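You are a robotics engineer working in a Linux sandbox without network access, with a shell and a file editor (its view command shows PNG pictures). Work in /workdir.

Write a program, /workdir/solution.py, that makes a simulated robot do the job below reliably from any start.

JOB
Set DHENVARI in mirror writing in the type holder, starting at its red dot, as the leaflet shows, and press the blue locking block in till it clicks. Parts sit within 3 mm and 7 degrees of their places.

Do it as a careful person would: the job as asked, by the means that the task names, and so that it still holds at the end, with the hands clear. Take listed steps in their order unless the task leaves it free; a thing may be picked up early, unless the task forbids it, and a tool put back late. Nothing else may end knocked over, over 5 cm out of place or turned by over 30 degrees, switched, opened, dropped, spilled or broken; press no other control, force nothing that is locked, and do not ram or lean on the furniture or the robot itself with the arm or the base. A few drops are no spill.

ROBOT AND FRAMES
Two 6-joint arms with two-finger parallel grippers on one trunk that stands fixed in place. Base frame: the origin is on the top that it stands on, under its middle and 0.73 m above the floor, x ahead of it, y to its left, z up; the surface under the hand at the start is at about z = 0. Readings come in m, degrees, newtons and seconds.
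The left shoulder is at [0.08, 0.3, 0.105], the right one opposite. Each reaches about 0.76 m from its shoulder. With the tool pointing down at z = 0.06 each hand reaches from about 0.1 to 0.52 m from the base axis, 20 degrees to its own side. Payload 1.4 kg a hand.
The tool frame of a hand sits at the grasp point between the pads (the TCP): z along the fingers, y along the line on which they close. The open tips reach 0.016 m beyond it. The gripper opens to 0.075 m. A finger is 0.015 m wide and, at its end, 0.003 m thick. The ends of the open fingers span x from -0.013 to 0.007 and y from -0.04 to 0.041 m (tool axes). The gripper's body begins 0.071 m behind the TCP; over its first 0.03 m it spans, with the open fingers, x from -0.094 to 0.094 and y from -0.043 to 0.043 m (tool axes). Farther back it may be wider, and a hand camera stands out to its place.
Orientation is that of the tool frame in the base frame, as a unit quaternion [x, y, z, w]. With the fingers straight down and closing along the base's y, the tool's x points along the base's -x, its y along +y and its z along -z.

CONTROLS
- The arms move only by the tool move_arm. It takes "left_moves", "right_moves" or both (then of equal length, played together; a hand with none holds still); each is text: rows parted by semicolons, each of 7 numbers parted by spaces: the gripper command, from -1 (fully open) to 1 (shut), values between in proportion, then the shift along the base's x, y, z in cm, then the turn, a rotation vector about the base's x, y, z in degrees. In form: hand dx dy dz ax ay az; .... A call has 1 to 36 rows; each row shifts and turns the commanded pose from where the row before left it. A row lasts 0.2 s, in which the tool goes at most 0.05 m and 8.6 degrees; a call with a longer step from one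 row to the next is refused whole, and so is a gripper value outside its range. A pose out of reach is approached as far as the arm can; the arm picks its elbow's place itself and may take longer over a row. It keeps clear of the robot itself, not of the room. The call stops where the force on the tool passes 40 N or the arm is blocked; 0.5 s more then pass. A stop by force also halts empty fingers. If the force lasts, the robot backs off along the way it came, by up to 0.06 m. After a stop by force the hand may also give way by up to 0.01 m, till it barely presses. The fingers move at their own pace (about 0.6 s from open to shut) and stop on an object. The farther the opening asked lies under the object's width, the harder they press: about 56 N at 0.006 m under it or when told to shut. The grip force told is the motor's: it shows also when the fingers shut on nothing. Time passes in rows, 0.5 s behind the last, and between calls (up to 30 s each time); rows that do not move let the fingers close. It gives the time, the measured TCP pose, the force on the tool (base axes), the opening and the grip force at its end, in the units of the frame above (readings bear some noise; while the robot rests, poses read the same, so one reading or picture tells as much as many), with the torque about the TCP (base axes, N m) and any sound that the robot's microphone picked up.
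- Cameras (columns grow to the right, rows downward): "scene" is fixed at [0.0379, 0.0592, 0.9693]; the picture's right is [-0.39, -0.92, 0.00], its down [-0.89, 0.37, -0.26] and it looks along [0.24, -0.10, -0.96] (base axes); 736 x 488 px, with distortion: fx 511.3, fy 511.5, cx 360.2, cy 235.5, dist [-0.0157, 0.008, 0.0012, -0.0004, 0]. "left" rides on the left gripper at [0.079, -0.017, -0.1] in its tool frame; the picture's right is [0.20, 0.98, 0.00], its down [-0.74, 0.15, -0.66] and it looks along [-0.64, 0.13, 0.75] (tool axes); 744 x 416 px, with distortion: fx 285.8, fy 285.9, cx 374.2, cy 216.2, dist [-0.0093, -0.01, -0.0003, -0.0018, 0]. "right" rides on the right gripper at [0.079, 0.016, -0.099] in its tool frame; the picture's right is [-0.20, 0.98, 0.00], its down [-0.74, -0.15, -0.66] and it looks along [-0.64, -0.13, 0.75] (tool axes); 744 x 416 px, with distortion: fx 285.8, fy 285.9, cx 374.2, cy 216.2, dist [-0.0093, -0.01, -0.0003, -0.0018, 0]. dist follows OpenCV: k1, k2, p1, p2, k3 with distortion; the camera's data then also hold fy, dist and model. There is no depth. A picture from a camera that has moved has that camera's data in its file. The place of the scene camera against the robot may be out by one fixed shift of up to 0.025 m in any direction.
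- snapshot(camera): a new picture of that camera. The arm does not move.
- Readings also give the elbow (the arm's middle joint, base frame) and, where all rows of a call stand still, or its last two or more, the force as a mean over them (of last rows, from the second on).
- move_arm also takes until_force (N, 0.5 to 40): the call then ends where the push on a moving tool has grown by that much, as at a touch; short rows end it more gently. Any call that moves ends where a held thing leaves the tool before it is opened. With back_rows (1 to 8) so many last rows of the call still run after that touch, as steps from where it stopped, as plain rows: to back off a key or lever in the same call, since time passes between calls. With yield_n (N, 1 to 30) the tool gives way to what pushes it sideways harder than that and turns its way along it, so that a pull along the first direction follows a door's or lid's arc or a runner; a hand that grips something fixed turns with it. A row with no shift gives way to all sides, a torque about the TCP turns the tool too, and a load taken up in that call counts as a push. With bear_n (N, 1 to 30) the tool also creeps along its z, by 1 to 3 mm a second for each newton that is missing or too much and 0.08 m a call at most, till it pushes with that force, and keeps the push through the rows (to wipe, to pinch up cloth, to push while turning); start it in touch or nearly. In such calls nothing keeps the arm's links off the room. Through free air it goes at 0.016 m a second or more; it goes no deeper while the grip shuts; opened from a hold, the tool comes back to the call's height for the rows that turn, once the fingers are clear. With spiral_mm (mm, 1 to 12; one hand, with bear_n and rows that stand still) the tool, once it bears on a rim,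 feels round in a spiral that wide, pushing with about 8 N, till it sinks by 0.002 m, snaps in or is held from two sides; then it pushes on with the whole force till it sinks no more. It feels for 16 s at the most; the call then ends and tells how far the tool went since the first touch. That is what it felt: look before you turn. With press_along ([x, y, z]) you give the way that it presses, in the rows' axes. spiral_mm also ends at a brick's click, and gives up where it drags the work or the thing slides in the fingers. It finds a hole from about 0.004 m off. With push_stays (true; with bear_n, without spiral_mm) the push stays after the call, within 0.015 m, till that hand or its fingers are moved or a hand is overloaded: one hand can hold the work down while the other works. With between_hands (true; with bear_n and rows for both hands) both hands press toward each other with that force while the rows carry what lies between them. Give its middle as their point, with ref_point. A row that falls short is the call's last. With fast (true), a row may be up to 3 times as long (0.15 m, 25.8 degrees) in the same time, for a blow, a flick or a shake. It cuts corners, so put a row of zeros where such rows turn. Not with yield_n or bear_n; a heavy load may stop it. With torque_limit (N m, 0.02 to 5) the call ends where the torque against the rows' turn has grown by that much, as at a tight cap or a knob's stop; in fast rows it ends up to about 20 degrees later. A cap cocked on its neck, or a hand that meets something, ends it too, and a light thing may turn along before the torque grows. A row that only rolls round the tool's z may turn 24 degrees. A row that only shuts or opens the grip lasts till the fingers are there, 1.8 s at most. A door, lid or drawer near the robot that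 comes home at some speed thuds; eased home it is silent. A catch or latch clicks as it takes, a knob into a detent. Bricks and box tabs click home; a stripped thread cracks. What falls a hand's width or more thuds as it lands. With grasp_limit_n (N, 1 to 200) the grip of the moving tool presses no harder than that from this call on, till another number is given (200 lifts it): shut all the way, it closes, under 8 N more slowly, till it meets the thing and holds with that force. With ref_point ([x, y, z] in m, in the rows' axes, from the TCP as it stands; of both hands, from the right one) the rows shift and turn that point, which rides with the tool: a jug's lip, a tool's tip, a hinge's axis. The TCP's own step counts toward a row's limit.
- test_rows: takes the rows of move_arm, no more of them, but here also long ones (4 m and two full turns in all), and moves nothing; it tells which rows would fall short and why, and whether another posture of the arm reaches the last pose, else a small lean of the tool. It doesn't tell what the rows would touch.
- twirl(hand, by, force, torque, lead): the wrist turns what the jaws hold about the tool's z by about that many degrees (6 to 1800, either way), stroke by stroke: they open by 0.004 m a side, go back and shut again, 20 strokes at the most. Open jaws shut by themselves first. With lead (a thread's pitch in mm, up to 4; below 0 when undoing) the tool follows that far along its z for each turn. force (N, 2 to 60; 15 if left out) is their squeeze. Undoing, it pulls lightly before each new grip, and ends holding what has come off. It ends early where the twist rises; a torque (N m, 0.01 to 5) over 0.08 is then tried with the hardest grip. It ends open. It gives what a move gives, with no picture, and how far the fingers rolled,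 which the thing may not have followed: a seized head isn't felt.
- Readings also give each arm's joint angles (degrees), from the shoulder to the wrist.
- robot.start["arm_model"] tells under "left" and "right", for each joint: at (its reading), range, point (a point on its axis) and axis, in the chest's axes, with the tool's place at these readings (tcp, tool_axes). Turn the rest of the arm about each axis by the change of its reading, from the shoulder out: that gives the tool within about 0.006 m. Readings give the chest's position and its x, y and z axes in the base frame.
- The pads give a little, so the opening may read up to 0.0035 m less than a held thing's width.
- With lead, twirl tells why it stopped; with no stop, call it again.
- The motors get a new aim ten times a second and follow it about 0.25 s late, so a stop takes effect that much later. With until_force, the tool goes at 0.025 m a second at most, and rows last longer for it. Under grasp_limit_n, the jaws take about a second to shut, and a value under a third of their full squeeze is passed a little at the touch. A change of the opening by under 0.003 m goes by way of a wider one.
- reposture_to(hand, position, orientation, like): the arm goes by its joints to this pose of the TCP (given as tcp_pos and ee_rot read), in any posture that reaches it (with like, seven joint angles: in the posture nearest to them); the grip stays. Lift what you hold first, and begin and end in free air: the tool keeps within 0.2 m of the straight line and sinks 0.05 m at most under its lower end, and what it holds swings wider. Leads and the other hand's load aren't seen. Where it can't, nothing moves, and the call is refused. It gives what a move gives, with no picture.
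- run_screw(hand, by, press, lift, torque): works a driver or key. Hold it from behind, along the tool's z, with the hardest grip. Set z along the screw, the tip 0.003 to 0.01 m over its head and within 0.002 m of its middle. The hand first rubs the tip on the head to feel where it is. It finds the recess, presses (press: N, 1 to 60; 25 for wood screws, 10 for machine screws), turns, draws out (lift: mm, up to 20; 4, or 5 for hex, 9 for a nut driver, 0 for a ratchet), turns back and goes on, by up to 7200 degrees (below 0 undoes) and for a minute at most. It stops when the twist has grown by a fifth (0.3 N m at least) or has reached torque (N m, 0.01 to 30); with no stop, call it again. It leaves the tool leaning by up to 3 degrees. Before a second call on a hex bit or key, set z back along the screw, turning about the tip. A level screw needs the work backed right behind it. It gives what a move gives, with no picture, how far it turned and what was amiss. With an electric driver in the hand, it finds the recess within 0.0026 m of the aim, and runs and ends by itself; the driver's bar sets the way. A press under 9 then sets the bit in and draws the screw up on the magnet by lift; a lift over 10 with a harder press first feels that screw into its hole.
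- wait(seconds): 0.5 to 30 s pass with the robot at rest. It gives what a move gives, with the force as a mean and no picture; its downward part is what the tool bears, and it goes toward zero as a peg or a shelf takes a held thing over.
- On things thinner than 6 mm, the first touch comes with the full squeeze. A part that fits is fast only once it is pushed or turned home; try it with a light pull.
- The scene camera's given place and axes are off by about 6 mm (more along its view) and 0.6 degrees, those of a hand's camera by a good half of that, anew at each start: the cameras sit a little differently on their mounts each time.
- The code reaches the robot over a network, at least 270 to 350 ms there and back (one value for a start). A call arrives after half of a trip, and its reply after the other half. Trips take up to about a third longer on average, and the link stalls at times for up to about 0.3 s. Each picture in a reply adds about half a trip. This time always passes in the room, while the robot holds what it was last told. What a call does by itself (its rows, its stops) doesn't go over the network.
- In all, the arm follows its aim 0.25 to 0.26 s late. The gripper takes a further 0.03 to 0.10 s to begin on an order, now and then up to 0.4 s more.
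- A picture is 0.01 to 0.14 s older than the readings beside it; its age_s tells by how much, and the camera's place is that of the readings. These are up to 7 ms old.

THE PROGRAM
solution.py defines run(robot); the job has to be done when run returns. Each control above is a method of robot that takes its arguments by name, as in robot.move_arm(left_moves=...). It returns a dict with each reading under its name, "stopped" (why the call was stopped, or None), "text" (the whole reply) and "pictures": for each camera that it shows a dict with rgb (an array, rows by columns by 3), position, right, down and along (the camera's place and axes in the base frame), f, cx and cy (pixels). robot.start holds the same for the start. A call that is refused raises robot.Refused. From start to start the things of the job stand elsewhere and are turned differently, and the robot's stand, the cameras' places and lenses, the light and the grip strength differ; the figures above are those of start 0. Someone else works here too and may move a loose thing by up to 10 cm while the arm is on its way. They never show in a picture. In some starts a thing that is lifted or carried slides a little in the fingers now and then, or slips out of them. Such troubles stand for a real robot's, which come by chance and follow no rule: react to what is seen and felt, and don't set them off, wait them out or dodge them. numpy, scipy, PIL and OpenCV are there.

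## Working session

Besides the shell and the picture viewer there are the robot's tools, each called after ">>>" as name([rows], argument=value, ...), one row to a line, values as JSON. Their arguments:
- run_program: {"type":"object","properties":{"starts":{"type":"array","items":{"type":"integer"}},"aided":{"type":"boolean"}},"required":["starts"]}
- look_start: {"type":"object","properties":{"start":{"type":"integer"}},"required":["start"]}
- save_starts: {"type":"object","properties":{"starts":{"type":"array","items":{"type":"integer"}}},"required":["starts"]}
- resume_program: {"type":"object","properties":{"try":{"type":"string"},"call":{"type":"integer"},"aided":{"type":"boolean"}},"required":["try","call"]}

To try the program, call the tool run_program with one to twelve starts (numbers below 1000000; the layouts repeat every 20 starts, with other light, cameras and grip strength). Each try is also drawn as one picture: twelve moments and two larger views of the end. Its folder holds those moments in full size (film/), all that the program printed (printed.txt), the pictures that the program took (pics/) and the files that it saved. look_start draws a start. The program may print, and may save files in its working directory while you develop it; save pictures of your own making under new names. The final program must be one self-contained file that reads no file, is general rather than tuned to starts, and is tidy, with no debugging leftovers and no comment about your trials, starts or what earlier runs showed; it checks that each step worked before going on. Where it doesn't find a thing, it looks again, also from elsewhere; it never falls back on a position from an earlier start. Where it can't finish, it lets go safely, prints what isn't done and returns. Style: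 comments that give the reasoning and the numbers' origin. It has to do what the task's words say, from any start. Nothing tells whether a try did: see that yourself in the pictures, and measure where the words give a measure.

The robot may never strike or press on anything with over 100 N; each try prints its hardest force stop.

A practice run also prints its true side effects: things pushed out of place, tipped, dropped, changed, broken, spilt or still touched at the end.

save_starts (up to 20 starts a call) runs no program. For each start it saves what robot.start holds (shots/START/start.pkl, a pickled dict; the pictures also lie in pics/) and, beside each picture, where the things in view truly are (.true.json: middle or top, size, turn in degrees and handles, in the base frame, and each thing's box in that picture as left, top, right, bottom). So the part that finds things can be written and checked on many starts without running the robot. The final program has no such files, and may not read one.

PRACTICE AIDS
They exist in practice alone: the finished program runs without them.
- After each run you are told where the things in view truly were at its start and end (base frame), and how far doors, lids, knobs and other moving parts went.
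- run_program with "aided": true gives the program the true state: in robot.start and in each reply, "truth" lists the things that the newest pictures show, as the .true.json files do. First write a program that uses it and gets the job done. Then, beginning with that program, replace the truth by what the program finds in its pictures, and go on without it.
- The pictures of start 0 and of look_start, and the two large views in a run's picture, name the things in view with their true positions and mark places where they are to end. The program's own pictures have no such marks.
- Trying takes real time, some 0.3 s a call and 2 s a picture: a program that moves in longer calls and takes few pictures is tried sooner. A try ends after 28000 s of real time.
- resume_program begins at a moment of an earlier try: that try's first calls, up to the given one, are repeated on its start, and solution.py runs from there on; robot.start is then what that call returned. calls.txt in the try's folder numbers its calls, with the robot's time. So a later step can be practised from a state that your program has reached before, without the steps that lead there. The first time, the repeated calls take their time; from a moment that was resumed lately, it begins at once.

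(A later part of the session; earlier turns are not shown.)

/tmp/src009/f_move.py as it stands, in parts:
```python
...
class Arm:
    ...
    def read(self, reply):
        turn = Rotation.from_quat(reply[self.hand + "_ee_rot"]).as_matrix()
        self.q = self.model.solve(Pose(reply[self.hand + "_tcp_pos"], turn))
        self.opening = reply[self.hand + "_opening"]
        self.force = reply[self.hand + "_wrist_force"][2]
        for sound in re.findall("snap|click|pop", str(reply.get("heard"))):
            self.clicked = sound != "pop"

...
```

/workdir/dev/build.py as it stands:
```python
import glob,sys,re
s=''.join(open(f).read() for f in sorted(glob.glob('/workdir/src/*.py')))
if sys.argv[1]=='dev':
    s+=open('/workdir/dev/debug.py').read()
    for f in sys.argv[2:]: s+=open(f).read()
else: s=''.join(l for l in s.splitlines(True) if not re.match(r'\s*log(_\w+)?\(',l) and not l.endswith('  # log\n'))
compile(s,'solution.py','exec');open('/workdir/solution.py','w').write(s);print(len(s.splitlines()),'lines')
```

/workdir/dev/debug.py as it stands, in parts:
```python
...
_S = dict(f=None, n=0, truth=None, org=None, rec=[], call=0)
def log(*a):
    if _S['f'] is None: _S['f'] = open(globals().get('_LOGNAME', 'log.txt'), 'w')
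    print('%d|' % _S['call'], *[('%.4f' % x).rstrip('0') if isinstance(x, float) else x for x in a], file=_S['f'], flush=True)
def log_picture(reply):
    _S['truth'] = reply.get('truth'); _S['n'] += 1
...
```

```bash
cd /workdir && cat src/d_parts.py
```

```text
# ------------------------------------------------------------------------------- the parts
READABLE = 0.3       # seen flatter than this cosine, a face is under 10 pixels high
GRAIN = 0.025        # a picture's noise, in the logarithm of its brightness
RELIEF = 1.4 * MM    # how far a letter stands over the dark shoulder of its slug


class Kind:
    """A sort of part. Its axes: x along the line of type, y up the letter, z out of the face."""

    def __init__(self, name, width, outlines=(), height=24, symmetric=False):
        self.name, self.symmetric = name, symmetric
        self.size = np.array([width, 20, height]) * MM
        self.relief = 0 if name == "block" else RELIEF
        # The face as a picture of 0.1 mm pixels, blurred as the cameras blur it.
        ink = np.zeros((281, 281), np.float32)
        cv2.fillPoly(ink, [np.round(np.reshape(o, (-1, 2)) * 10 + 140).astype(np.int32) for o in outlines], 1)
        self.ink = cv2.GaussianBlur(ink, (0, 0), 6)
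        # Test points keep 1 mm from the face's edges, which glint.
        x, y = np.meshgrid(np.linspace(1 - width / 2, width / 2 - 1, width), np.linspace(-9, 9, 21))
        self.face = np.stack([x.ravel(), y.ravel(), np.full(x.size, height / 2)], -1) * MM
        self.face_ink = self.ink_at(self.face)

    def ink_at(self, points):
        return sample(self.ink, points[..., :2] / MM * 10 + 140)


def oval(half_x, half_y):
    return [(half_x * np.cos(a), half_y * np.sin(a)) for a in np.arange(24) * 15 * DEG]


# Widths and mirrored letters (x, y, x, y, ... in mm), traced from pictures of the slugs.
SLUGS = {kind.name: kind for kind in [
    Kind("D", 15, [(5.8, 7.4, 0.5, 7.4, -2.3, 6.6, -4.4, 4.9, -5.6, 2.4, -5.9, 0, -5.6, -2.4, -4.4, -4.9, -2.3, -6.6,
                    0.5, -7.4, 5.8, -7.4),
                   (3.2, 4.6, -0.4, 4.3, -2.1, 3.1, -3, 1.2, -3, -1.2, -2.1, -3.1, -0.4, -4.3, 3.2, -4.6)]),
    Kind("H", 15, [(-6, 7.4, -6, -7.4, -3.2, -7.4, -3.2, -1.4, 3.2, -1.4, 3.2, -7.4, 6, -7.4, 6, 7.4, 3.2, 7.4,
                    3.2, 1.4, -3.2, 1.4, -3.2, 7.4)], symmetric=True),
    Kind("E", 13, [(-4.8, 7.4, -4.8, 4.6, 1.6, 4.6, 1.6, 1.35, -4.4, 1.35, -4.4, -1.35, 1.6, -1.35, 1.6, -4.6,
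                    -4.8, -4.6, -4.8, -7.4, 4.8, -7.4, 4.8, 7.4)]),
    Kind("N", 15, [(6.3, 7.4, 3.7, 7.4, -3.6, -2.4, -3.6, 7.4, -6.3, 7.4, -6.3, -7.4, -3.7, -7.4, 3.6, 2.4,
                    3.6, -7.4, 6.3, -7.4)], symmetric=True),
    Kind("V", 14, [(-5.6, 7.4, -0.5, -7.4, 0.5, -7.4, 5.6, 7.4, 2.9, 7.4, 0, -1.2, -2.9, 7.4)]),
    Kind("A", 16, [(-1, 7.4, -6.5, -7.4, -3.8, -7.4, -2.1, -3.4, 2.1, -3.4, 3.8, -7.4, 6.5, -7.4, 1, 7.4),
                   (0, 2.4, -1.1, -0.6, 1.1, -0.6)]),
    Kind("R", 14, [(5.3, 7.4, 0, 7.3, -2.3, 5.6, -3, 2.7, -1.6, -0.7, -5.5, -7.4, -2.4, -7.4, 1.6, -1.6, 2.6, -1.6,
                    2.6, -7.4, 5.3, -7.4), (2.6, 4.7, 0.7, 4.5, -0.1, 3.1, 0.7, 1.7, 2.6, 1.3)]),
    Kind("I", 8, [(-1.5, 7.4, -1.5, -7.4, 1.5, -7.4, 1.5, 7.4)], symmetric=True),
    Kind("O", 16, [oval(6.7, 7.4), oval(3.9, 4.4)], symmetric=True),
    Kind("S", 13, [(-3.9, 6.6, -4.7, 5.7, -4.5, 2.8, -0.4, 4.6, 1.1, 4.3, 1.7, 3.5, 0.7, 2.2, -4, -0.5, -5.1, -3.1,
                    -4.4, -5.3, -3.3, -6.4, -0.5, -7.3, 1.9, -7.3, 3.9, -6.6, 4.7, -5.7, 4.5, -2.8, 0.4, -4.6,
                    -1.1, -4.3, -1.7, -3.5, -0.7, -2.2, 4, 0.5, 5.1, 3.1, 4.4, 5.3, 3.3, 6.4, 0.5, 7.3, -1.9, 7.3)],
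         symmetric=True)]}
BLOCK = Kind("block", 18, height=21, symmetric=True)
UNREAD = [Kind("?", 8), Kind("?", 14)]   # slugs whose letter has not been seen yet
FACE_UP, FACE_DOWN = np.eye(3), rot([np.pi, 0, 0])
RESTS = [FACE_UP, rot([0, 90 * DEG, 0]), rot([90 * DEG, 0, 0])]   # the ways for a plain box to rest


class Part:
    """A part as last seen. The distance of that sighting tells how exact it is."""

    def __init__(self, kind, pose, distance=np.inf):
        self.kind, self.pose, self.distance = kind, pose, distance
        # One picture tells a letter that stands face up; all else takes a look from several sides.
        self.sure = kind.name in SLUGS and self.upright()
        self.shy = False   # whether it has failed to show in the hand's shadow although it was there

    def corners(self):
        return self.pose.apply(corners(self.kind.size))

    def upright(self):
        return self.pose.R[2, 2] > 0.9

    def both_ways(self):
        return [Part(self.kind, self.pose * Pose(R=turn), self.distance) for turn in (FACE_UP, FACE_DOWN)]


def half_height(kind, R):
    return np.abs(R[..., 2, :]) @ kind.size / 2


def depth_in_board(points):
    x, y = points[..., 0], np.abs(points[..., 1])
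    return np.minimum(np.minimum(x - BOARD_X[0], BOARD_X[1] - x), BOARD_HALF_Y - y)


def ground(points):
    """Height of the surface that would bear a part at these places."""
    x, y = points[..., 0], np.abs(points[..., 1])
    return np.select([(np.abs(x) < 3 * MM) & (y < SLOT_HALF[1]),
                      (np.abs(x) < HOLDER_HALF[0]) & (y < HOLDER_HALF[1]),
                      depth_in_board(points) > -3 * MM],
                     [SLOT_FLOOR, HOLDER_TOP, BOARD_TOP], 0.0)


LEVELS = (0.0, BOARD_TOP, SLOT_FLOOR, HOLDER_TOP)
# A box's twelve edges: the signs of their two faces, and five points on each (in sizes).
EDGE_FACES = np.array([e for e in itertools.product((-1, 0, 1), repeat=3) if e.count(0) == 1])
EDGE_POINTS = EDGE_FACES[:, None] / 2 + (EDGE_FACES == 0)[:, None] * np.linspace(-0.38, 0.38, 5)[:, None]
SLIDE_AND_TURN = np.array([[MM, 0, 0, 0, 0, 0], [0, MM, 0, 0, 0, 0], [0, 0, 0, 0, 0, 5 * DEG]])


def letter_patterns():
    """Every letter at every 10 degrees on a common grid of 1 mm: the ink and the face's area."""
    x, y = np.meshgrid(*[np.arange(-10, 11) * MM] * 2)
    grid = np.stack([x.ravel(), y.ravel(), np.zeros(x.size)], -1)
    names = [(kind, rot_z(step * 10 * DEG)) for kind in SLUGS.values() for step in range(36)]
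    area = np.array([(np.abs(grid @ R) < kind.size / 2 - 0.4 * MM).all(-1) for kind, R in names], np.float32)
    ink = np.array([kind.ink_at(grid @ R) for kind, R in names])
    ink = (ink - (ink * area).sum(1, keepdims=True) / area.sum(1, keepdims=True)) * area
    return names, ink / norm(ink)[:, None], area


PATTERN_NAMES, PATTERN_INK, PATTERN_AREA = letter_patterns()


def refine(finders, kind, pose, freedoms=SLIDE_AND_TURN, steps=(1, 0.5, 0.25, 0.12), cost=None):
    """Climbs to the best score in these pictures by ever smaller steps: score and part."""
    moves = np.array(list(itertools.product((0, -1, 1), repeat=len(freedoms)))) @ freedoms
    for step in steps:
        for _ in range(5):
            p = pose.p + step * moves[:, :3]
            R = Rotation.from_rotvec(step * moves[:, 3:]).as_matrix() @ pose.R
            scores = sum(finder.score(kind, p, R) for finder in finders) - (cost(p, R) if cost else 0)
            best = np.argmax(scores)
            pose = Pose(p[best], R[best])
            if best == 0:
                break
    return scores[best], Part(kind, pose, min(norm(pose.p - finder.view.pose.p) for finder in finders))


def best_fit(finders, guesses):
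    """Refines each guess (kind, pose) roughly and the best one fully."""
    _, part = max((refine(finders, *guess, steps=(1, 0.5)) for guess in guesses), key=lambda fit: fit[0])
    return refine(finders, part.kind, part.pose, steps=(0.25, 0.12))[1]


def plain_box(finders, pixel, kinds, rests):
    """The best box near this pixel of the first picture, judged by its edges alone, or None."""
    span = np.arange(-len(finders), len(finders) + 1) * 3 * MM
    shifts = np.array([(x, y, 0) for x in span for y in span])
    guesses = []
    for level, kind, rest in itertools.product(LEVELS, kinds, rests):
        centres = finders[0].view.on_plane(pixel, level + half_height(kind, rest)) + shifts
        if (ground(centres) == level).any():
            R = np.repeat([rot_z(step * 15 * DEG) @ rest for step in range(12)], len(shifts), 0)
            p = np.tile(centres, (12, 1))
            scores = sum(finder.outline_score(kind, p, R, reach=2.5) for finder in finders)
            guesses += [(scores[i], kind, Pose(p[i], R[i])) for i in np.argsort(-scores)[:3]]
    guesses = [guess[1:] for guess in sorted(guesses, key=lambda guess: -guess[0])[:6 * len(finders)]]
    return best_fit(finders, guesses) if guesses else None


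def read_letter(finders, box):
    """The slug that fills about this box: a letter if one shows, else an unread one with its likelier end as face."""
    # Each picture's pose is a millimetre or two off, so the letter may be that far from its place.
    shifts = np.array(list(itertools.product(np.arange(-3, 4) * 0.6 * MM, repeat=2)))
    guesses = []
    for kind, turn in itertools.product(SLUGS.values(), Rotation.create_group("O").as_matrix()):
        R = box.pose.R @ turn
        pose = Pose(box.pose.p + (half_height(kind, R) - half_height(box.kind, box.pose.R)) * UP, R)
        # Edges alone now and then mix up sides that differ by 4 to 6 mm, and a glint is like an I.
        misfit = np.abs(np.abs(turn) @ kind.size - box.kind.size).max() / MM
        if misfit < 6.5:
            p, R = pose.p + shifts @ R[:, :2].T, np.tile(R, (len(shifts), 1, 1))
            match = max(finder.letter_score(kind, p, R).max() for finder in finders)
            guesses.append((match - 0.08 * (misfit > 3) - 0.07 * (kind.name == "I"), Part(kind, pose, box.distance)))
    match, part = max(guesses, key=lambda guess: guess[0])
    log("letter", part.kind.name, round(match, 2), part.pose.p / MM, part.pose.R[:, 2], [("%.2f %.2f %.2f" % (finder.facing(part.pose), *finder.scores(part))) for finder in finders])
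    if match > 0.82:   # plain faces reach 0.7 with what they mirror
        return refine(finders, part.kind, part.pose)[1] if part.upright() else part

    def likelihood(end):
        if max(finder.facing(end.pose) for finder in finders) < READABLE:
            return 0.75   # an end that nobody saw is likelier than one that could not be read
        return max(match for match, guess in guesses if guess.pose.R[:, 2] @ end.pose.R[:, 2] > 0.9) - end.upright()

    return max(box.both_ways(), key=likelihood)


class PartFinder:
    """Finds and measures parts in one picture whose camera pose is known."""

    def __init__(self, view):
        self.view = view
        self.colour = cv2.GaussianBlur(view.log_colour(), (0, 0), 0.7)
        self.light = np.log(cv2.GaussianBlur(view.rgb.astype(np.float32).mean(-1), (0, 0), 0.6) + 40)
        # The board is grey, so its red-to-blue ratio is the picture's colour cast.
        warmth = self.colour[..., 0] - self.colour[..., 2]
        board = np.stack(np.meshgrid(np.linspace(*BOARD_X, 30), np.linspace(-1, 1, 80) * BOARD_HALF_Y, BOARD_TOP), -1)
        board = board[view.sees(board) & (ground(board) == BOARD_TOP)]
        cast = np.median(sample(warmth, view.project(board))) if len(board) > 20 else 0
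        warmth -= cast
        # In that logarithmic ratio brass lies at 0.4 to 1.2, the block at -0.7 to -1.2 and
        # bare steel above -0.3. The handle is told from brass by its lack of green.
        redness = self.colour[..., 0] - self.colour[..., 1]
        self.brass = np.clip((warmth - 0.1) / 0.3, 0, 1) * (redness < 0.2 + 0.25 * warmth)
        # In the hand's shadow the block is nearly black, and only a smaller offset keeps its hue.
        red, green, blue = np.moveaxis(cv2.GaussianBlur(view.log_colour(4), (0, 0), 0.9), -1, 0)
        cold = np.maximum(-warmth, np.minimum(blue - red, 2 * (blue - green)) + cast - 0.15)
        self.blue = np.clip((cold - 0.25) / 0.4, 0, 1)

    def outline_score(self, kind, p, R, reach=1.2):
        """For each pose, how well the box's edges lie on the picture's (0 to 1)."""
        view = self.view
        eye = np.einsum("nji,nj->ni", R, view.pose.p - p)
        facing = (eye[:, None] * EDGE_FACES > kind.size / 2).sum(-1)   # 1: outline, 2: inner edge
        body = EDGE_POINTS * (kind.size - kind.relief * UP) - kind.relief / 2 * UP
        pixels = view.project(p[:, None, None] + body @ R.transpose(0, 2, 1)[:, None])
        along = pixels[:, :, -1] - pixels[:, :, 0]
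        length = norm(along) + 1e-6
        normal = along[..., ::-1] * (1, -1) / length[..., None]
        normal *= np.sign((normal * (pixels[:, :, 2] - view.project(p)[:, None])).sum(-1, keepdims=True))
        step = reach * normal[:, :, None]
        contrast = ((sample(self.colour, pixels + step) - sample(self.colour, pixels - step)) ** 2).mean(-1)
        stuff = self.blue if kind is BLOCK else self.brass
        filled = sample(stuff, pixels - 1.5 * step) - sample(stuff, pixels + 1.5 * step)
        inside = ((pixels > 2) & (pixels < np.array(self.light.shape[::-1]) - 3)).all(-1)
        visible = (sample(view.free, pixels + step) * inside) * length[..., None]
        edges, rim = visible * (facing > 0)[..., None], visible * (facing == 1)[..., None]
        # A contrast of 0.25 counts half; the added pixels make a mostly hidden box score low.
        return (0.6 * (edges * contrast / (contrast + 0.25 ** 2)).sum((1, 2)) / (edges.sum((1, 2)) + 30)
                + 0.4 * (rim * filled).sum((1, 2)) / (rim.sum((1, 2)) + 30))

    def facing(self, pose):
        """The cosine of the angle under which a part's face is seen."""
        toward = self.view.pose.p - pose.p
        return pose.R[:, 2] @ toward / norm(toward)

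    def letter_score(self, kind, p, R):
        """For each pose, the correlation of the face with the letter (0 if mostly hidden)."""
        if kind.name not in SLUGS or self.facing(Pose(p[0], R[0])) < READABLE:
            return np.zeros(len(p))
        points = p[:, None] + kind.face @ R.transpose(0, 2, 1)
        # A slanted ray that misses the letter's top meets its flank, the shoulder or what lies behind.
        ray = (p[0] - self.view.pose.p) @ R[0]
        below = kind.face + kind.relief * ray / max(-ray[2], 0.3 * norm(ray))
        flank = kind.ink_at(below)
        shown = np.maximum(kind.face_ink, 0.6 * flank)
        on_slug = (np.abs(below) < kind.size / 2 - 0.9 * MM)[:, :2].all(-1) | (kind.face_ink > 0.8)
        if R[0, 2, 2] < 0.5:   # the flanks of a lying letter catch the light from above, and are left out
            on_slug &= flank < kind.face_ink + 0.3
        visible = self.view.sees(points, 1)
        weight = visible * on_slug * 1.0
        # The hand's shadow often lies across the face, so a slope is taken off with the mean.
        slope = weight[..., None] * (kind.face / kind.face[-1])
        inverse = np.linalg.inv(slope.transpose(0, 2, 1) @ slope + 1e-3 * np.eye(3))
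        light, ink = [values * weight - (slope @ inverse @ ((values * weight)[:, None] @ slope).transpose(0, 2, 1))[..., 0]
                      for values in (sample(self.light, self.view.project(points)), shown)]
        match = (light * ink).sum(1) / (np.sqrt((light ** 2).sum(1) + GRAIN ** 2 * weight.sum(1)) * norm(ink) + 1e-6)
        return match * min(visible[0].mean() / 0.7, 1)   # alike for all, or poses would flee from the fingers

    def score(self, kind, p, R):
        # An I fits a stroke of most other letters too, so its match counts for less.
        return self.outline_score(kind, p, R) + (1.7 if kind.name == "I" else 2) * self.letter_score(kind, p, R)

    def scores(self, part):
        """The letter's and the outline's score of one part."""
        arguments = (part.kind, part.pose.p[None], part.pose.R[None])
        return self.letter_score(*arguments)[0], self.outline_score(*arguments)[0]

    def shows(self, part):
        """Whether the picture bears out a part that is expected there."""
        letter, outline = self.scores(part)
        if part.kind.name in SLUGS and part.upright() and self.facing(part.pose) > READABLE + 0.15:
            return letter > 0.8 or (letter > 0.65 and outline > 0.55)
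        return outline > 0.45

    def standing_slug(self, blob):
        """The best match for a slug that stands face up in this blob of pixels, or None."""
        outline = cv2.convexHull(blob.astype(np.int32))
        covered = cv2.fillConvexPoly(np.zeros_like(self.light), outline, 1)
        cv2.polylines(covered, [outline], True, 1, 7)
        guesses = []
        for level in LEVELS:
            # Seen from any side, a point low inside the slug lies behind brass.
            spots = self.view.on_plane(outline[:, 0], level + 7 * MM)
            low, high = spots.min(0), spots.max(0)
            if norm(high - low) > 0.25:
                continue
            x, y = np.meshgrid(*[np.arange(low[i] - 13 * MM, high[i] + 14 * MM, MM) for i in (0, 1)])
            plane = np.stack([x, y, np.full(x.shape, level + 24 * MM)], -1)
            centres = plane[10:-10, 10:-10] - 12 * MM * UP
            possible = (ground(centres) == level) & (sample(covered, self.view.project(centres - 5 * MM * UP)) > 0)
            if not possible.any():
                continue
            windows = np.lib.stride_tricks.sliding_window_view(sample(self.light, self.view.project(plane)), (21, 21))
            light, centres = windows[possible].reshape(-1, 441) - np.mean(self.light), centres[possible]
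            area = PATTERN_AREA.sum(1)
            spread = light ** 2 @ PATTERN_AREA.T - (light @ PATTERN_AREA.T) ** 2 / area
            match = light @ PATTERN_INK.T / np.sqrt(np.maximum(spread, 0) + GRAIN ** 2 * area)
            for first in range(0, len(PATTERN_NAMES), 36):
                place, turn = np.unravel_index(np.argmax(match[:, first:first + 36]), (len(match), 36))
                kind, R = PATTERN_NAMES[first + turn]
                guesses.append((match[place, first + turn], kind, Pose(centres[place], R)))
        guesses = [guess[1:] for guess in sorted(guesses, key=lambda guess: -guess[0])[:4] if guess[0] > 0.6]
        return best_fit([self], guesses) if guesses else None

    def blobs(self, mask):
        """Pixels of each patch that is about as large as a part and lies in front of the rail."""
        mask = cv2.morphologyEx(mask.astype(np.uint8), cv2.MORPH_CLOSE, np.ones((5, 5)))
        count, labels, stats, centres = cv2.connectedComponentsWithStats(mask)
        for i in range(1, count):
            spot = self.view.on_plane(centres[i], BOARD_TOP + 12 * MM)
            distance = norm(spot - self.view.pose.p)
            area = stats[i, cv2.CC_STAT_AREA] * (distance / self.view.focal[0] / MM) ** 2
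            if distance < 0.3 and spot[0] < RAIL_X + 15 * MM and area > 45 and stats[i, cv2.CC_STAT_AREA] > 80:
                yield np.argwhere(labels == i)[:, ::-1].astype(float)

    def find_all(self, known=()):
        """Every part in the picture besides the known ones."""
        search = self.view.at(self.view.pose)
        search.free = self.view.free.copy()
        # The rail, the leaflet behind it, the board's sides and the handle have colours like brass.
        coloured = np.argwhere(np.maximum(self.brass, self.blue) > 0.5)
        if len(coloured) == 0:
            return []
        table, low, high = (self.view.on_plane(coloured[:, ::-1], height) for height in (0, BOARD_TOP, RAIL_TOP))
        behind = np.maximum(low[:, 0], high[:, 0]) > RAIL_X - 1.5 * MM
        side = (depth_in_board(table) > -1.5 * MM) & (depth_in_board(low) < 1.5 * MM)
        middle = (low + high) / 2
        handle = (np.abs(middle[:, 1]) < 13 * MM) & (np.abs(middle[:, 0] - 0.09) < 0.045)
        search.free[tuple(coloured[behind | side | handle].T)] = 0
        for part in known:
            search.hide(part.corners(), 3)
        found = []
        for _ in range(3):   # parts that overlap in the picture come off one at a time
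            new = [self.slug_in(blob) for blob in self.blobs(self.brass * search.free > 0.5)]
            new = [part for part in new if part and all(norm(part.pose.p - old.pose.p) > 7 * MM for old in found)]
            for part in new:
                search.hide(part.corners(), 3)
            found += new
            if not new:
                break
        for blob in self.blobs(self.blue * search.free > 0.5):
            part = plain_box([self], blob.mean(0), [BLOCK], RESTS)
            if self.plausible(part):
                found.append(part)
        return found

    def plausible(self, box):
        """Edges alone tell little, so such a box has to be wholly in view."""
        return (box is not None and self.scores(box)[1] > 0.6
                and self.view.sees(box.pose.apply(corners(box.kind.size + 4 * MM))).all())

    def slug_in(self, blob):
        part = self.standing_slug(blob)
        if part:
            letter, outline = self.scores(part)
            # Half a letter can pass for another, and any stroke for an I.
            stroke = part.kind.name == "I"
            whole = self.view.sees(part.pose.apply(part.kind.face * (2.5 if stroke else 1.15, 1.1, 1))).all()
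            if letter > 0.82 and outline > (0.45 if stroke else 0.3 if letter < 0.93 else 0.1):
                return part if whole else None
        box = plain_box([self], blob.mean(0), UNREAD, RESTS)
        return box if self.plausible(box) else None
```

```bash
cd /workdir && python - <<'E'
s=open('dev/debug.py').read()
s=s.replace("def log_picture(reply):","def log_once(*a):\n    t = repr(a)\n    if t != _S.get('last'): log(*a)\n    _S['last'] = t\ndef log_picture(reply):")
open('dev/debug.py','w').write(s)
E
python dev/build.py dev && rm -rf /tmp/src010 && cp -r src /tmp/src010; ls runs | tail -5; cat src/b_geom.py
```

```text
1925 lines
009_start2
009_start3
009_start4
009_start6
009_start7


# ------------------------------------------------------------------------------- geometry
def rot(vector):
    return cv2.Rodrigues(np.asarray(vector, float))[0]


def rot_z(angle):
    return rot([0, 0, angle])


def rotvec(matrix):
    return Rotation.from_matrix(matrix).as_rotvec()


def cross_matrix(v):
    return np.array([[0, -v[2], v[1]], [v[2], 0, -v[0]], [-v[1], v[0], 0]])


def norm(v):
    return np.linalg.norm(v, axis=-1)


def levelling(direction, goal):
    """The least rotation that turns one unit vector into another."""
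    axis = np.cross(direction, goal)
    return rot(axis * np.arctan2(norm(axis), np.dot(direction, goal)) / max(norm(axis), 1e-9))


class Pose:
    """A rigid frame: position p and axes R (as columns)."""

    def __init__(self, p=(0, 0, 0), R=None):
        self.p = np.array(p, float)
        self.R = np.eye(3) if R is None else np.array(R, float)

    def __mul__(self, other):
        return Pose(self.p + self.R @ other.p, self.R @ other.R)

    def inverse(self):
        return Pose(-self.R.T @ self.p, self.R.T)

    def apply(self, points):
        return np.asarray(points) @ self.R.T + self.p

    def shifted(self, by):
        return Pose(self.p + by, self.R)

    def moved(self, twist):
        """Shifted by twist[:3] and turned about its own origin by twist[3:] (outer axes)."""
        return Pose(self.p + twist[:3], rot(twist[3:]) @ self.R)

    def minus(self, other):
        """The twist that moves other onto this pose."""
        return np.r_[self.p - other.p, rotvec(self.R @ other.R.T)]


def pointing_down(yaw, tilt=0.0):
    """Tool axes: fingers down, the camera on the side opposite to yaw, raised by tilt."""
    return rot_z(yaw) @ np.diag([-1.0, 1.0, -1.0]) @ rot([0, tilt, 0])


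def corners(size):
    return np.array(list(itertools.product((-0.5, 0.5), repeat=3))) * size


def sample(image, pixels):
    """Bilinear values of an image at an array of (column, row) places."""
    flat = pixels.reshape(-1, 2).astype(np.float32)
    count = len(flat)
    grid = np.pad(flat, ((0, -count % 1024), (0, 0))).reshape(-1, 1024, 2)
    values = cv2.remap(image, grid, None, cv2.INTER_LINEAR, borderMode=cv2.BORDER_REPLICATE)
    return values.reshape((-1,) + image.shape[2:])[:count].reshape(pixels.shape[:-1] + image.shape[2:])


# ------------------------------------------------------------------------------- pictures
# Sections through a finger in tool axes: z, x from, x to, thickness (from its outline in the
# hand cameras' pictures). The width of its pad and the body behind follow the data sheet.
FINGER_SECTIONS = np.array([(16, -5, 3, 2), (10, -12.5, 4, 3.5), (0, -13.5, 6, 6), (-30, -40, 7, 16),
                            (-52, -80, 7, 27), (-66, -90, 7, 27)]) * MM
BODY_BOX = np.array([(-94, 2), (-46, 46), (-101, -68)]) * MM


def gripper_hulls(opening):
    """Corner points (tool axes) of the two fingers and of the body."""
    fingers = [np.array([(x, side * (opening / 2 + y), z) for z, x0, x1, thick in FINGER_SECTIONS
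                         for x in (x0, x1) for y in (0, thick)]) for side in (-1, 1)]
    return fingers + [np.array(list(itertools.product(*BODY_BOX)))]


class View:
    """One picture with its lens and the camera's pose (x right, y down, z along the view)."""

    def __init__(self, picture):
        self.rgb = np.asarray(picture["rgb"])
        self.focal = np.array([picture["f"], picture.get("fy", picture["f"])])
        self.middle = np.array([picture["cx"], picture["cy"]])
        self.dist = np.array(picture.get("dist", np.zeros(5)), float)
        axes = np.array([picture["right"], picture["down"], picture["along"]]).T
        self.pose = Pose(picture["position"], Rotation.from_matrix(axes).as_matrix())
        self.free = np.ones(self.rgb.shape[:2], np.float32)   # 0 where the gripper hides the view

    def at(self, pose):
        other = copy.copy(self)
        other.pose = pose
        return other

    def log_colour(self, offset=16):
        """Logarithms make contrasts independent of the light; the offset tames dark grain."""
        return np.log(self.rgb.astype(np.float32) + offset)

    def project(self, points):
        local = (np.asarray(points) - self.pose.p) @ self.pose.R
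        depth = np.maximum(local[..., 2], 1e-3)
        x, y = local[..., 0] / depth, local[..., 1] / depth
        r2 = np.minimum(x * x + y * y, 2.6)   # the lens model holds only out to the corners
        k1, k2, p1, p2 = self.dist[:4]
        radial = 1 + k1 * r2 + k2 * r2 * r2
        bent = np.stack([x * radial + 2 * p1 * x * y + p2 * (r2 + 2 * x * x),
                         y * radial + p1 * (r2 + 2 * y * y) + 2 * p2 * x * y], -1)
        return np.clip(bent * self.focal + self.middle, -4000, 4000)

    def rays(self, pixels):
        pixels = np.asarray(pixels, float)
        scaled = ((pixels - self.middle) / self.focal).reshape(-1, 1, 2)
        flat = cv2.undistortPoints(scaled, np.eye(3), self.dist).reshape(pixels.shape)
        return np.concatenate([flat, np.ones(pixels.shape[:-1] + (1,))], -1) @ self.pose.R.T

    def on_plane(self, pixels, height):
        """Where the pixels' rays meet a level plane (very far off for rays that rise)."""
        rays = self.rays(pixels)
        return self.pose.p + rays * ((height - self.pose.p[2]) / np.minimum(rays[..., 2:], -1e-3))

    def sees(self, points, margin=3):
        pixels = self.project(points)
        size = np.array(self.rgb.shape[1::-1])
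        inside = ((pixels >= margin) & (pixels <= size - 1 - margin)).all(-1)
        ahead = (np.asarray(points) - self.pose.p) @ self.pose.R[:, 2] > 0.02
        return inside & ahead & (sample(self.free, pixels) > 0.5)

    def hide(self, points, grow=0):
        """Marks the outline of a convex thing as hidden."""
        hull = cv2.convexHull(np.round(self.project(points)).astype(np.int32))
        cv2.fillConvexPoly(self.free, hull, 0)
        if grow:
            cv2.polylines(self.free, [hull], True, 0, 2 * grow)

    def pixel_rates(self, points):
        """How the points' pixels change with a twist of the camera: (points, 2, 6)."""
        step = 1e-4
        here = self.project(points)
        return np.stack([self.at(self.pose.moved(step * unit)).project(points) - here
                         for unit in np.eye(6)], -1) / step


def find_red_dots(view):
    """Pixels of round, pure red spots (the handle is browner and long)."""
    red, green, blue = np.moveaxis(view.rgb.astype(np.float32), -1, 0)
    mask = (red > 1.35 * green) & (red > 50) & (np.abs(green - blue) < 0.15 * red)
    mask = cv2.morphologyEx(mask.astype(np.uint8), cv2.MORPH_OPEN, np.ones((3, 3)))
    count, labels, stats, centres = cv2.connectedComponentsWithStats(mask)
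    dots = []
    for i in range(1, count):
        if 15 < stats[i, cv2.CC_STAT_AREA] < 1500:
            outline = view.on_plane(np.argwhere(labels == i)[:, ::-1], HOLDER_TOP)[:, :2]
            # A disc's radius is twice the spread of its points; the dot's is 5.5 mm.
            radii = 2 * np.sqrt(np.maximum(np.linalg.eigvalsh(np.cov(outline.T)), 0))
            if radii[0] > 3.8 * MM and radii[1] < 7.2 * MM:
                dots.append(centres[i])
    return dots


def kit_edges(camera):
    """The kit's straight edges that a camera at this place can see: (from, to)."""
    hx, hy = HOLDER_HALF
    sx, sy = SLOT_HALF
    edges = []
    for s in (-1, 1):
        edges += [((s * hx, -hy, HOLDER_TOP), (s * hx, hy, HOLDER_TOP)),
                  ((-hx, s * hy, HOLDER_TOP), (hx, s * hy, HOLDER_TOP)),
                  ((s * sx, -hy, HOLDER_TOP), (s * sx, hy, HOLDER_TOP)),
                  ((-sx, s * sy, HOLDER_TOP), (sx, s * sy, HOLDER_TOP)),
                  ((BOARD_X[0], s * BOARD_HALF_Y, BOARD_TOP), (RAIL_X, s * BOARD_HALF_Y, BOARD_TOP))]
        if s * camera[0] > hx + 0.02:
            edges.append(((s * hx, -hy, BOARD_TOP), (s * hx, hy, BOARD_TOP)))
        if s * camera[1] > hy + 0.02:
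            edges.append(((-hx, s * hy, BOARD_TOP), (hx, s * hy, BOARD_TOP)))
    along_y = [(BOARD_X[0], BOARD_TOP), (BOARD_X[1], RAIL_TOP)]
    if camera[0] < RAIL_X - 0.02:
        along_y += [(RAIL_X, BOARD_TOP), (RAIL_X, RAIL_TOP)]
    edges += [((x, -BOARD_HALF_Y, z), (x, BOARD_HALF_Y, z)) for x, z in along_y]
    return np.array(edges)


def edge_pieces(view, edges, length):
    """Cuts edges into visible pieces of about that many pixels: middles, normals, edge numbers."""
    middles, normals, owners = [], [], []
    for number, (start, end) in enumerate(edges):
        points = np.linspace(start, end, 200)
        pixels = view.project(points)
        seen = view.sees(points, 6) & (norm(points - view.pose.p) < 0.45)
        steps = norm(np.diff(pixels, axis=0)) * (seen[1:] & seen[:-1])
        way = np.cumsum(steps)
        count = int(way[-1] / length)
        for i in np.searchsorted(way, (np.arange(count) + 0.5) * way[-1] / max(count, 1)):
            along = (pixels[i + 1] - pixels[i]) / steps[i]
            middles.append(points[i])
            normals.append((-along[1], along[0]))
            owners.append(number)
    return np.reshape(middles, (-1, 3)), np.reshape(normals, (-1, 2)), np.array(owners, int)


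def edge_peaks(view, image, pixels, normals, reach, length=12, keep=5):
    """Offsets along the normals, and strengths (0 to 1), of the best edges near the pixels.

    The blurred square of the gradient peaks on steps and on the middle of thin seams alike."""
    offsets = np.arange(-reach - 3, reach + 3.01, 0.5)
    along = np.linspace(-length / 2, length / 2, 7)[:, None] * normals[:, None, ::-1] * (1, -1)
    across = pixels[:, None] + offsets[:, None] * normals[:, None]
    profile = sample(image, across[:, :, None] + along[:, None]).mean(2)
    energy = (np.gradient(profile, 0.5, axis=1) ** 2).mean(-1).astype(np.float32)
    energy = np.sqrt(cv2.GaussianBlur(energy, (13, 1), 2.2))
    before, here, after = energy[:, :-2], energy[:, 1:-1], energy[:, 2:]
    size = np.array(view.rgb.shape[1::-1])
    usable = (sample(view.free, across) > 0.5) & ((across > 1) & (across < size - 2)).all(-1)
    peak = (here > before) & (here >= after) & (np.abs(offsets[1:-1]) <= reach) & usable[:, 1:-1]
    # Grain gives gradients near 0.006 a pixel, the faintest true edges about 0.03.
    strength = np.where(peak, here ** 2 / (here ** 2 + 0.025 ** 2), 0)
    place = offsets[1:-1] + 0.25 * (after - before) / np.maximum(2 * here - before - after, 1e-9)
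    best = np.argsort(-here * peak, axis=1)[:, :keep]
    return np.take_along_axis(place, best, 1), np.take_along_axis(strength, best, 1)


def match_edges(rates, offsets, strengths, starts, prior_mean, prior_info, widths):
    """Fits several guesses to the edge peaks by soft assignment with a narrowing window.

    Returns the best guess, its score, and each piece's weight and matched offset."""
    x = np.array(starts, float)
    for width in widths:
        miss = offsets - (x @ rates.T)[:, :, None]
        vote = strengths * np.exp(-0.5 * (miss / width) ** 2)
        total = vote.sum(-1)
        weight = total / (total + 0.15) / width ** 2
        target = (vote * offsets).sum(-1) / (total + 1e-9)
        info = (weight[:, None] * rates.T) @ rates + prior_info
        x = np.linalg.solve(info, ((weight * target) @ rates + prior_info @ prior_mean)[..., None])[..., 0]
    off_prior = x - prior_mean
    scores = vote.max(-1).sum(-1) - 0.5 * ((off_prior @ prior_info) * off_prior).sum(-1)
    best = np.argmax(scores)
    return x[best], scores[best], weight[best] * widths[-1] ** 2, target[best]


def fit_kit(view, covariance):
    """Finds the camera's pose from the kit's edges, given a guess with this covariance.

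    Returns the pose, the information matrix of the edges alone, the pose's offset that they
    ask for (as information vector) and the share of the edges that matched; or None."""
    image, guess = view.log_colour(), view.pose
    prior_info = np.linalg.inv(covariance)
    random = np.random.default_rng(0)
    for stage in range(3):
        points, normals, owners = edge_pieces(view, kit_edges(view.pose.p), 14)
        if len(points) < 12:
            return None
        rates = np.einsum("ni,nij->nj", normals, view.pixel_rates(points))
        spread = np.sqrt(np.percentile(((rates @ covariance) * rates).sum(1), 80))
        reach = (np.clip(3.5 * spread, 5, 45), 5, 3)[stage]
        offsets, strengths = edge_peaks(view, image, view.project(points), normals, reach,
                                        keep=int(3 + reach / 6))
        starts, widths = np.zeros((1, 6)), [1.2, 1.0, 0.8, 0.8, 0.8]
        if stage == 0:
            starts = random.multivariate_normal(np.zeros(6), covariance, int(np.clip(25 * spread, 20, 400)))
            widths = np.geomspace(np.clip(spread / 2, 1.5, 5), 1.2, 12)
        twist, _, weight, target = match_edges(rates, offsets, strengths, starts,
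                                               guess.minus(view.pose), prior_info, widths)
        view = view.at(view.pose.moved(twist))
    # The pieces of one edge share its errors (bevels, glints), so they count as about four.
    shared = weight / (1 + np.bincount(owners, weight)[owners] / 4) / 0.5 ** 2
    info = (shared * rates.T) @ rates
    return view.pose, info, (shared * (target - rates @ twist)) @ rates, weight.mean()
```

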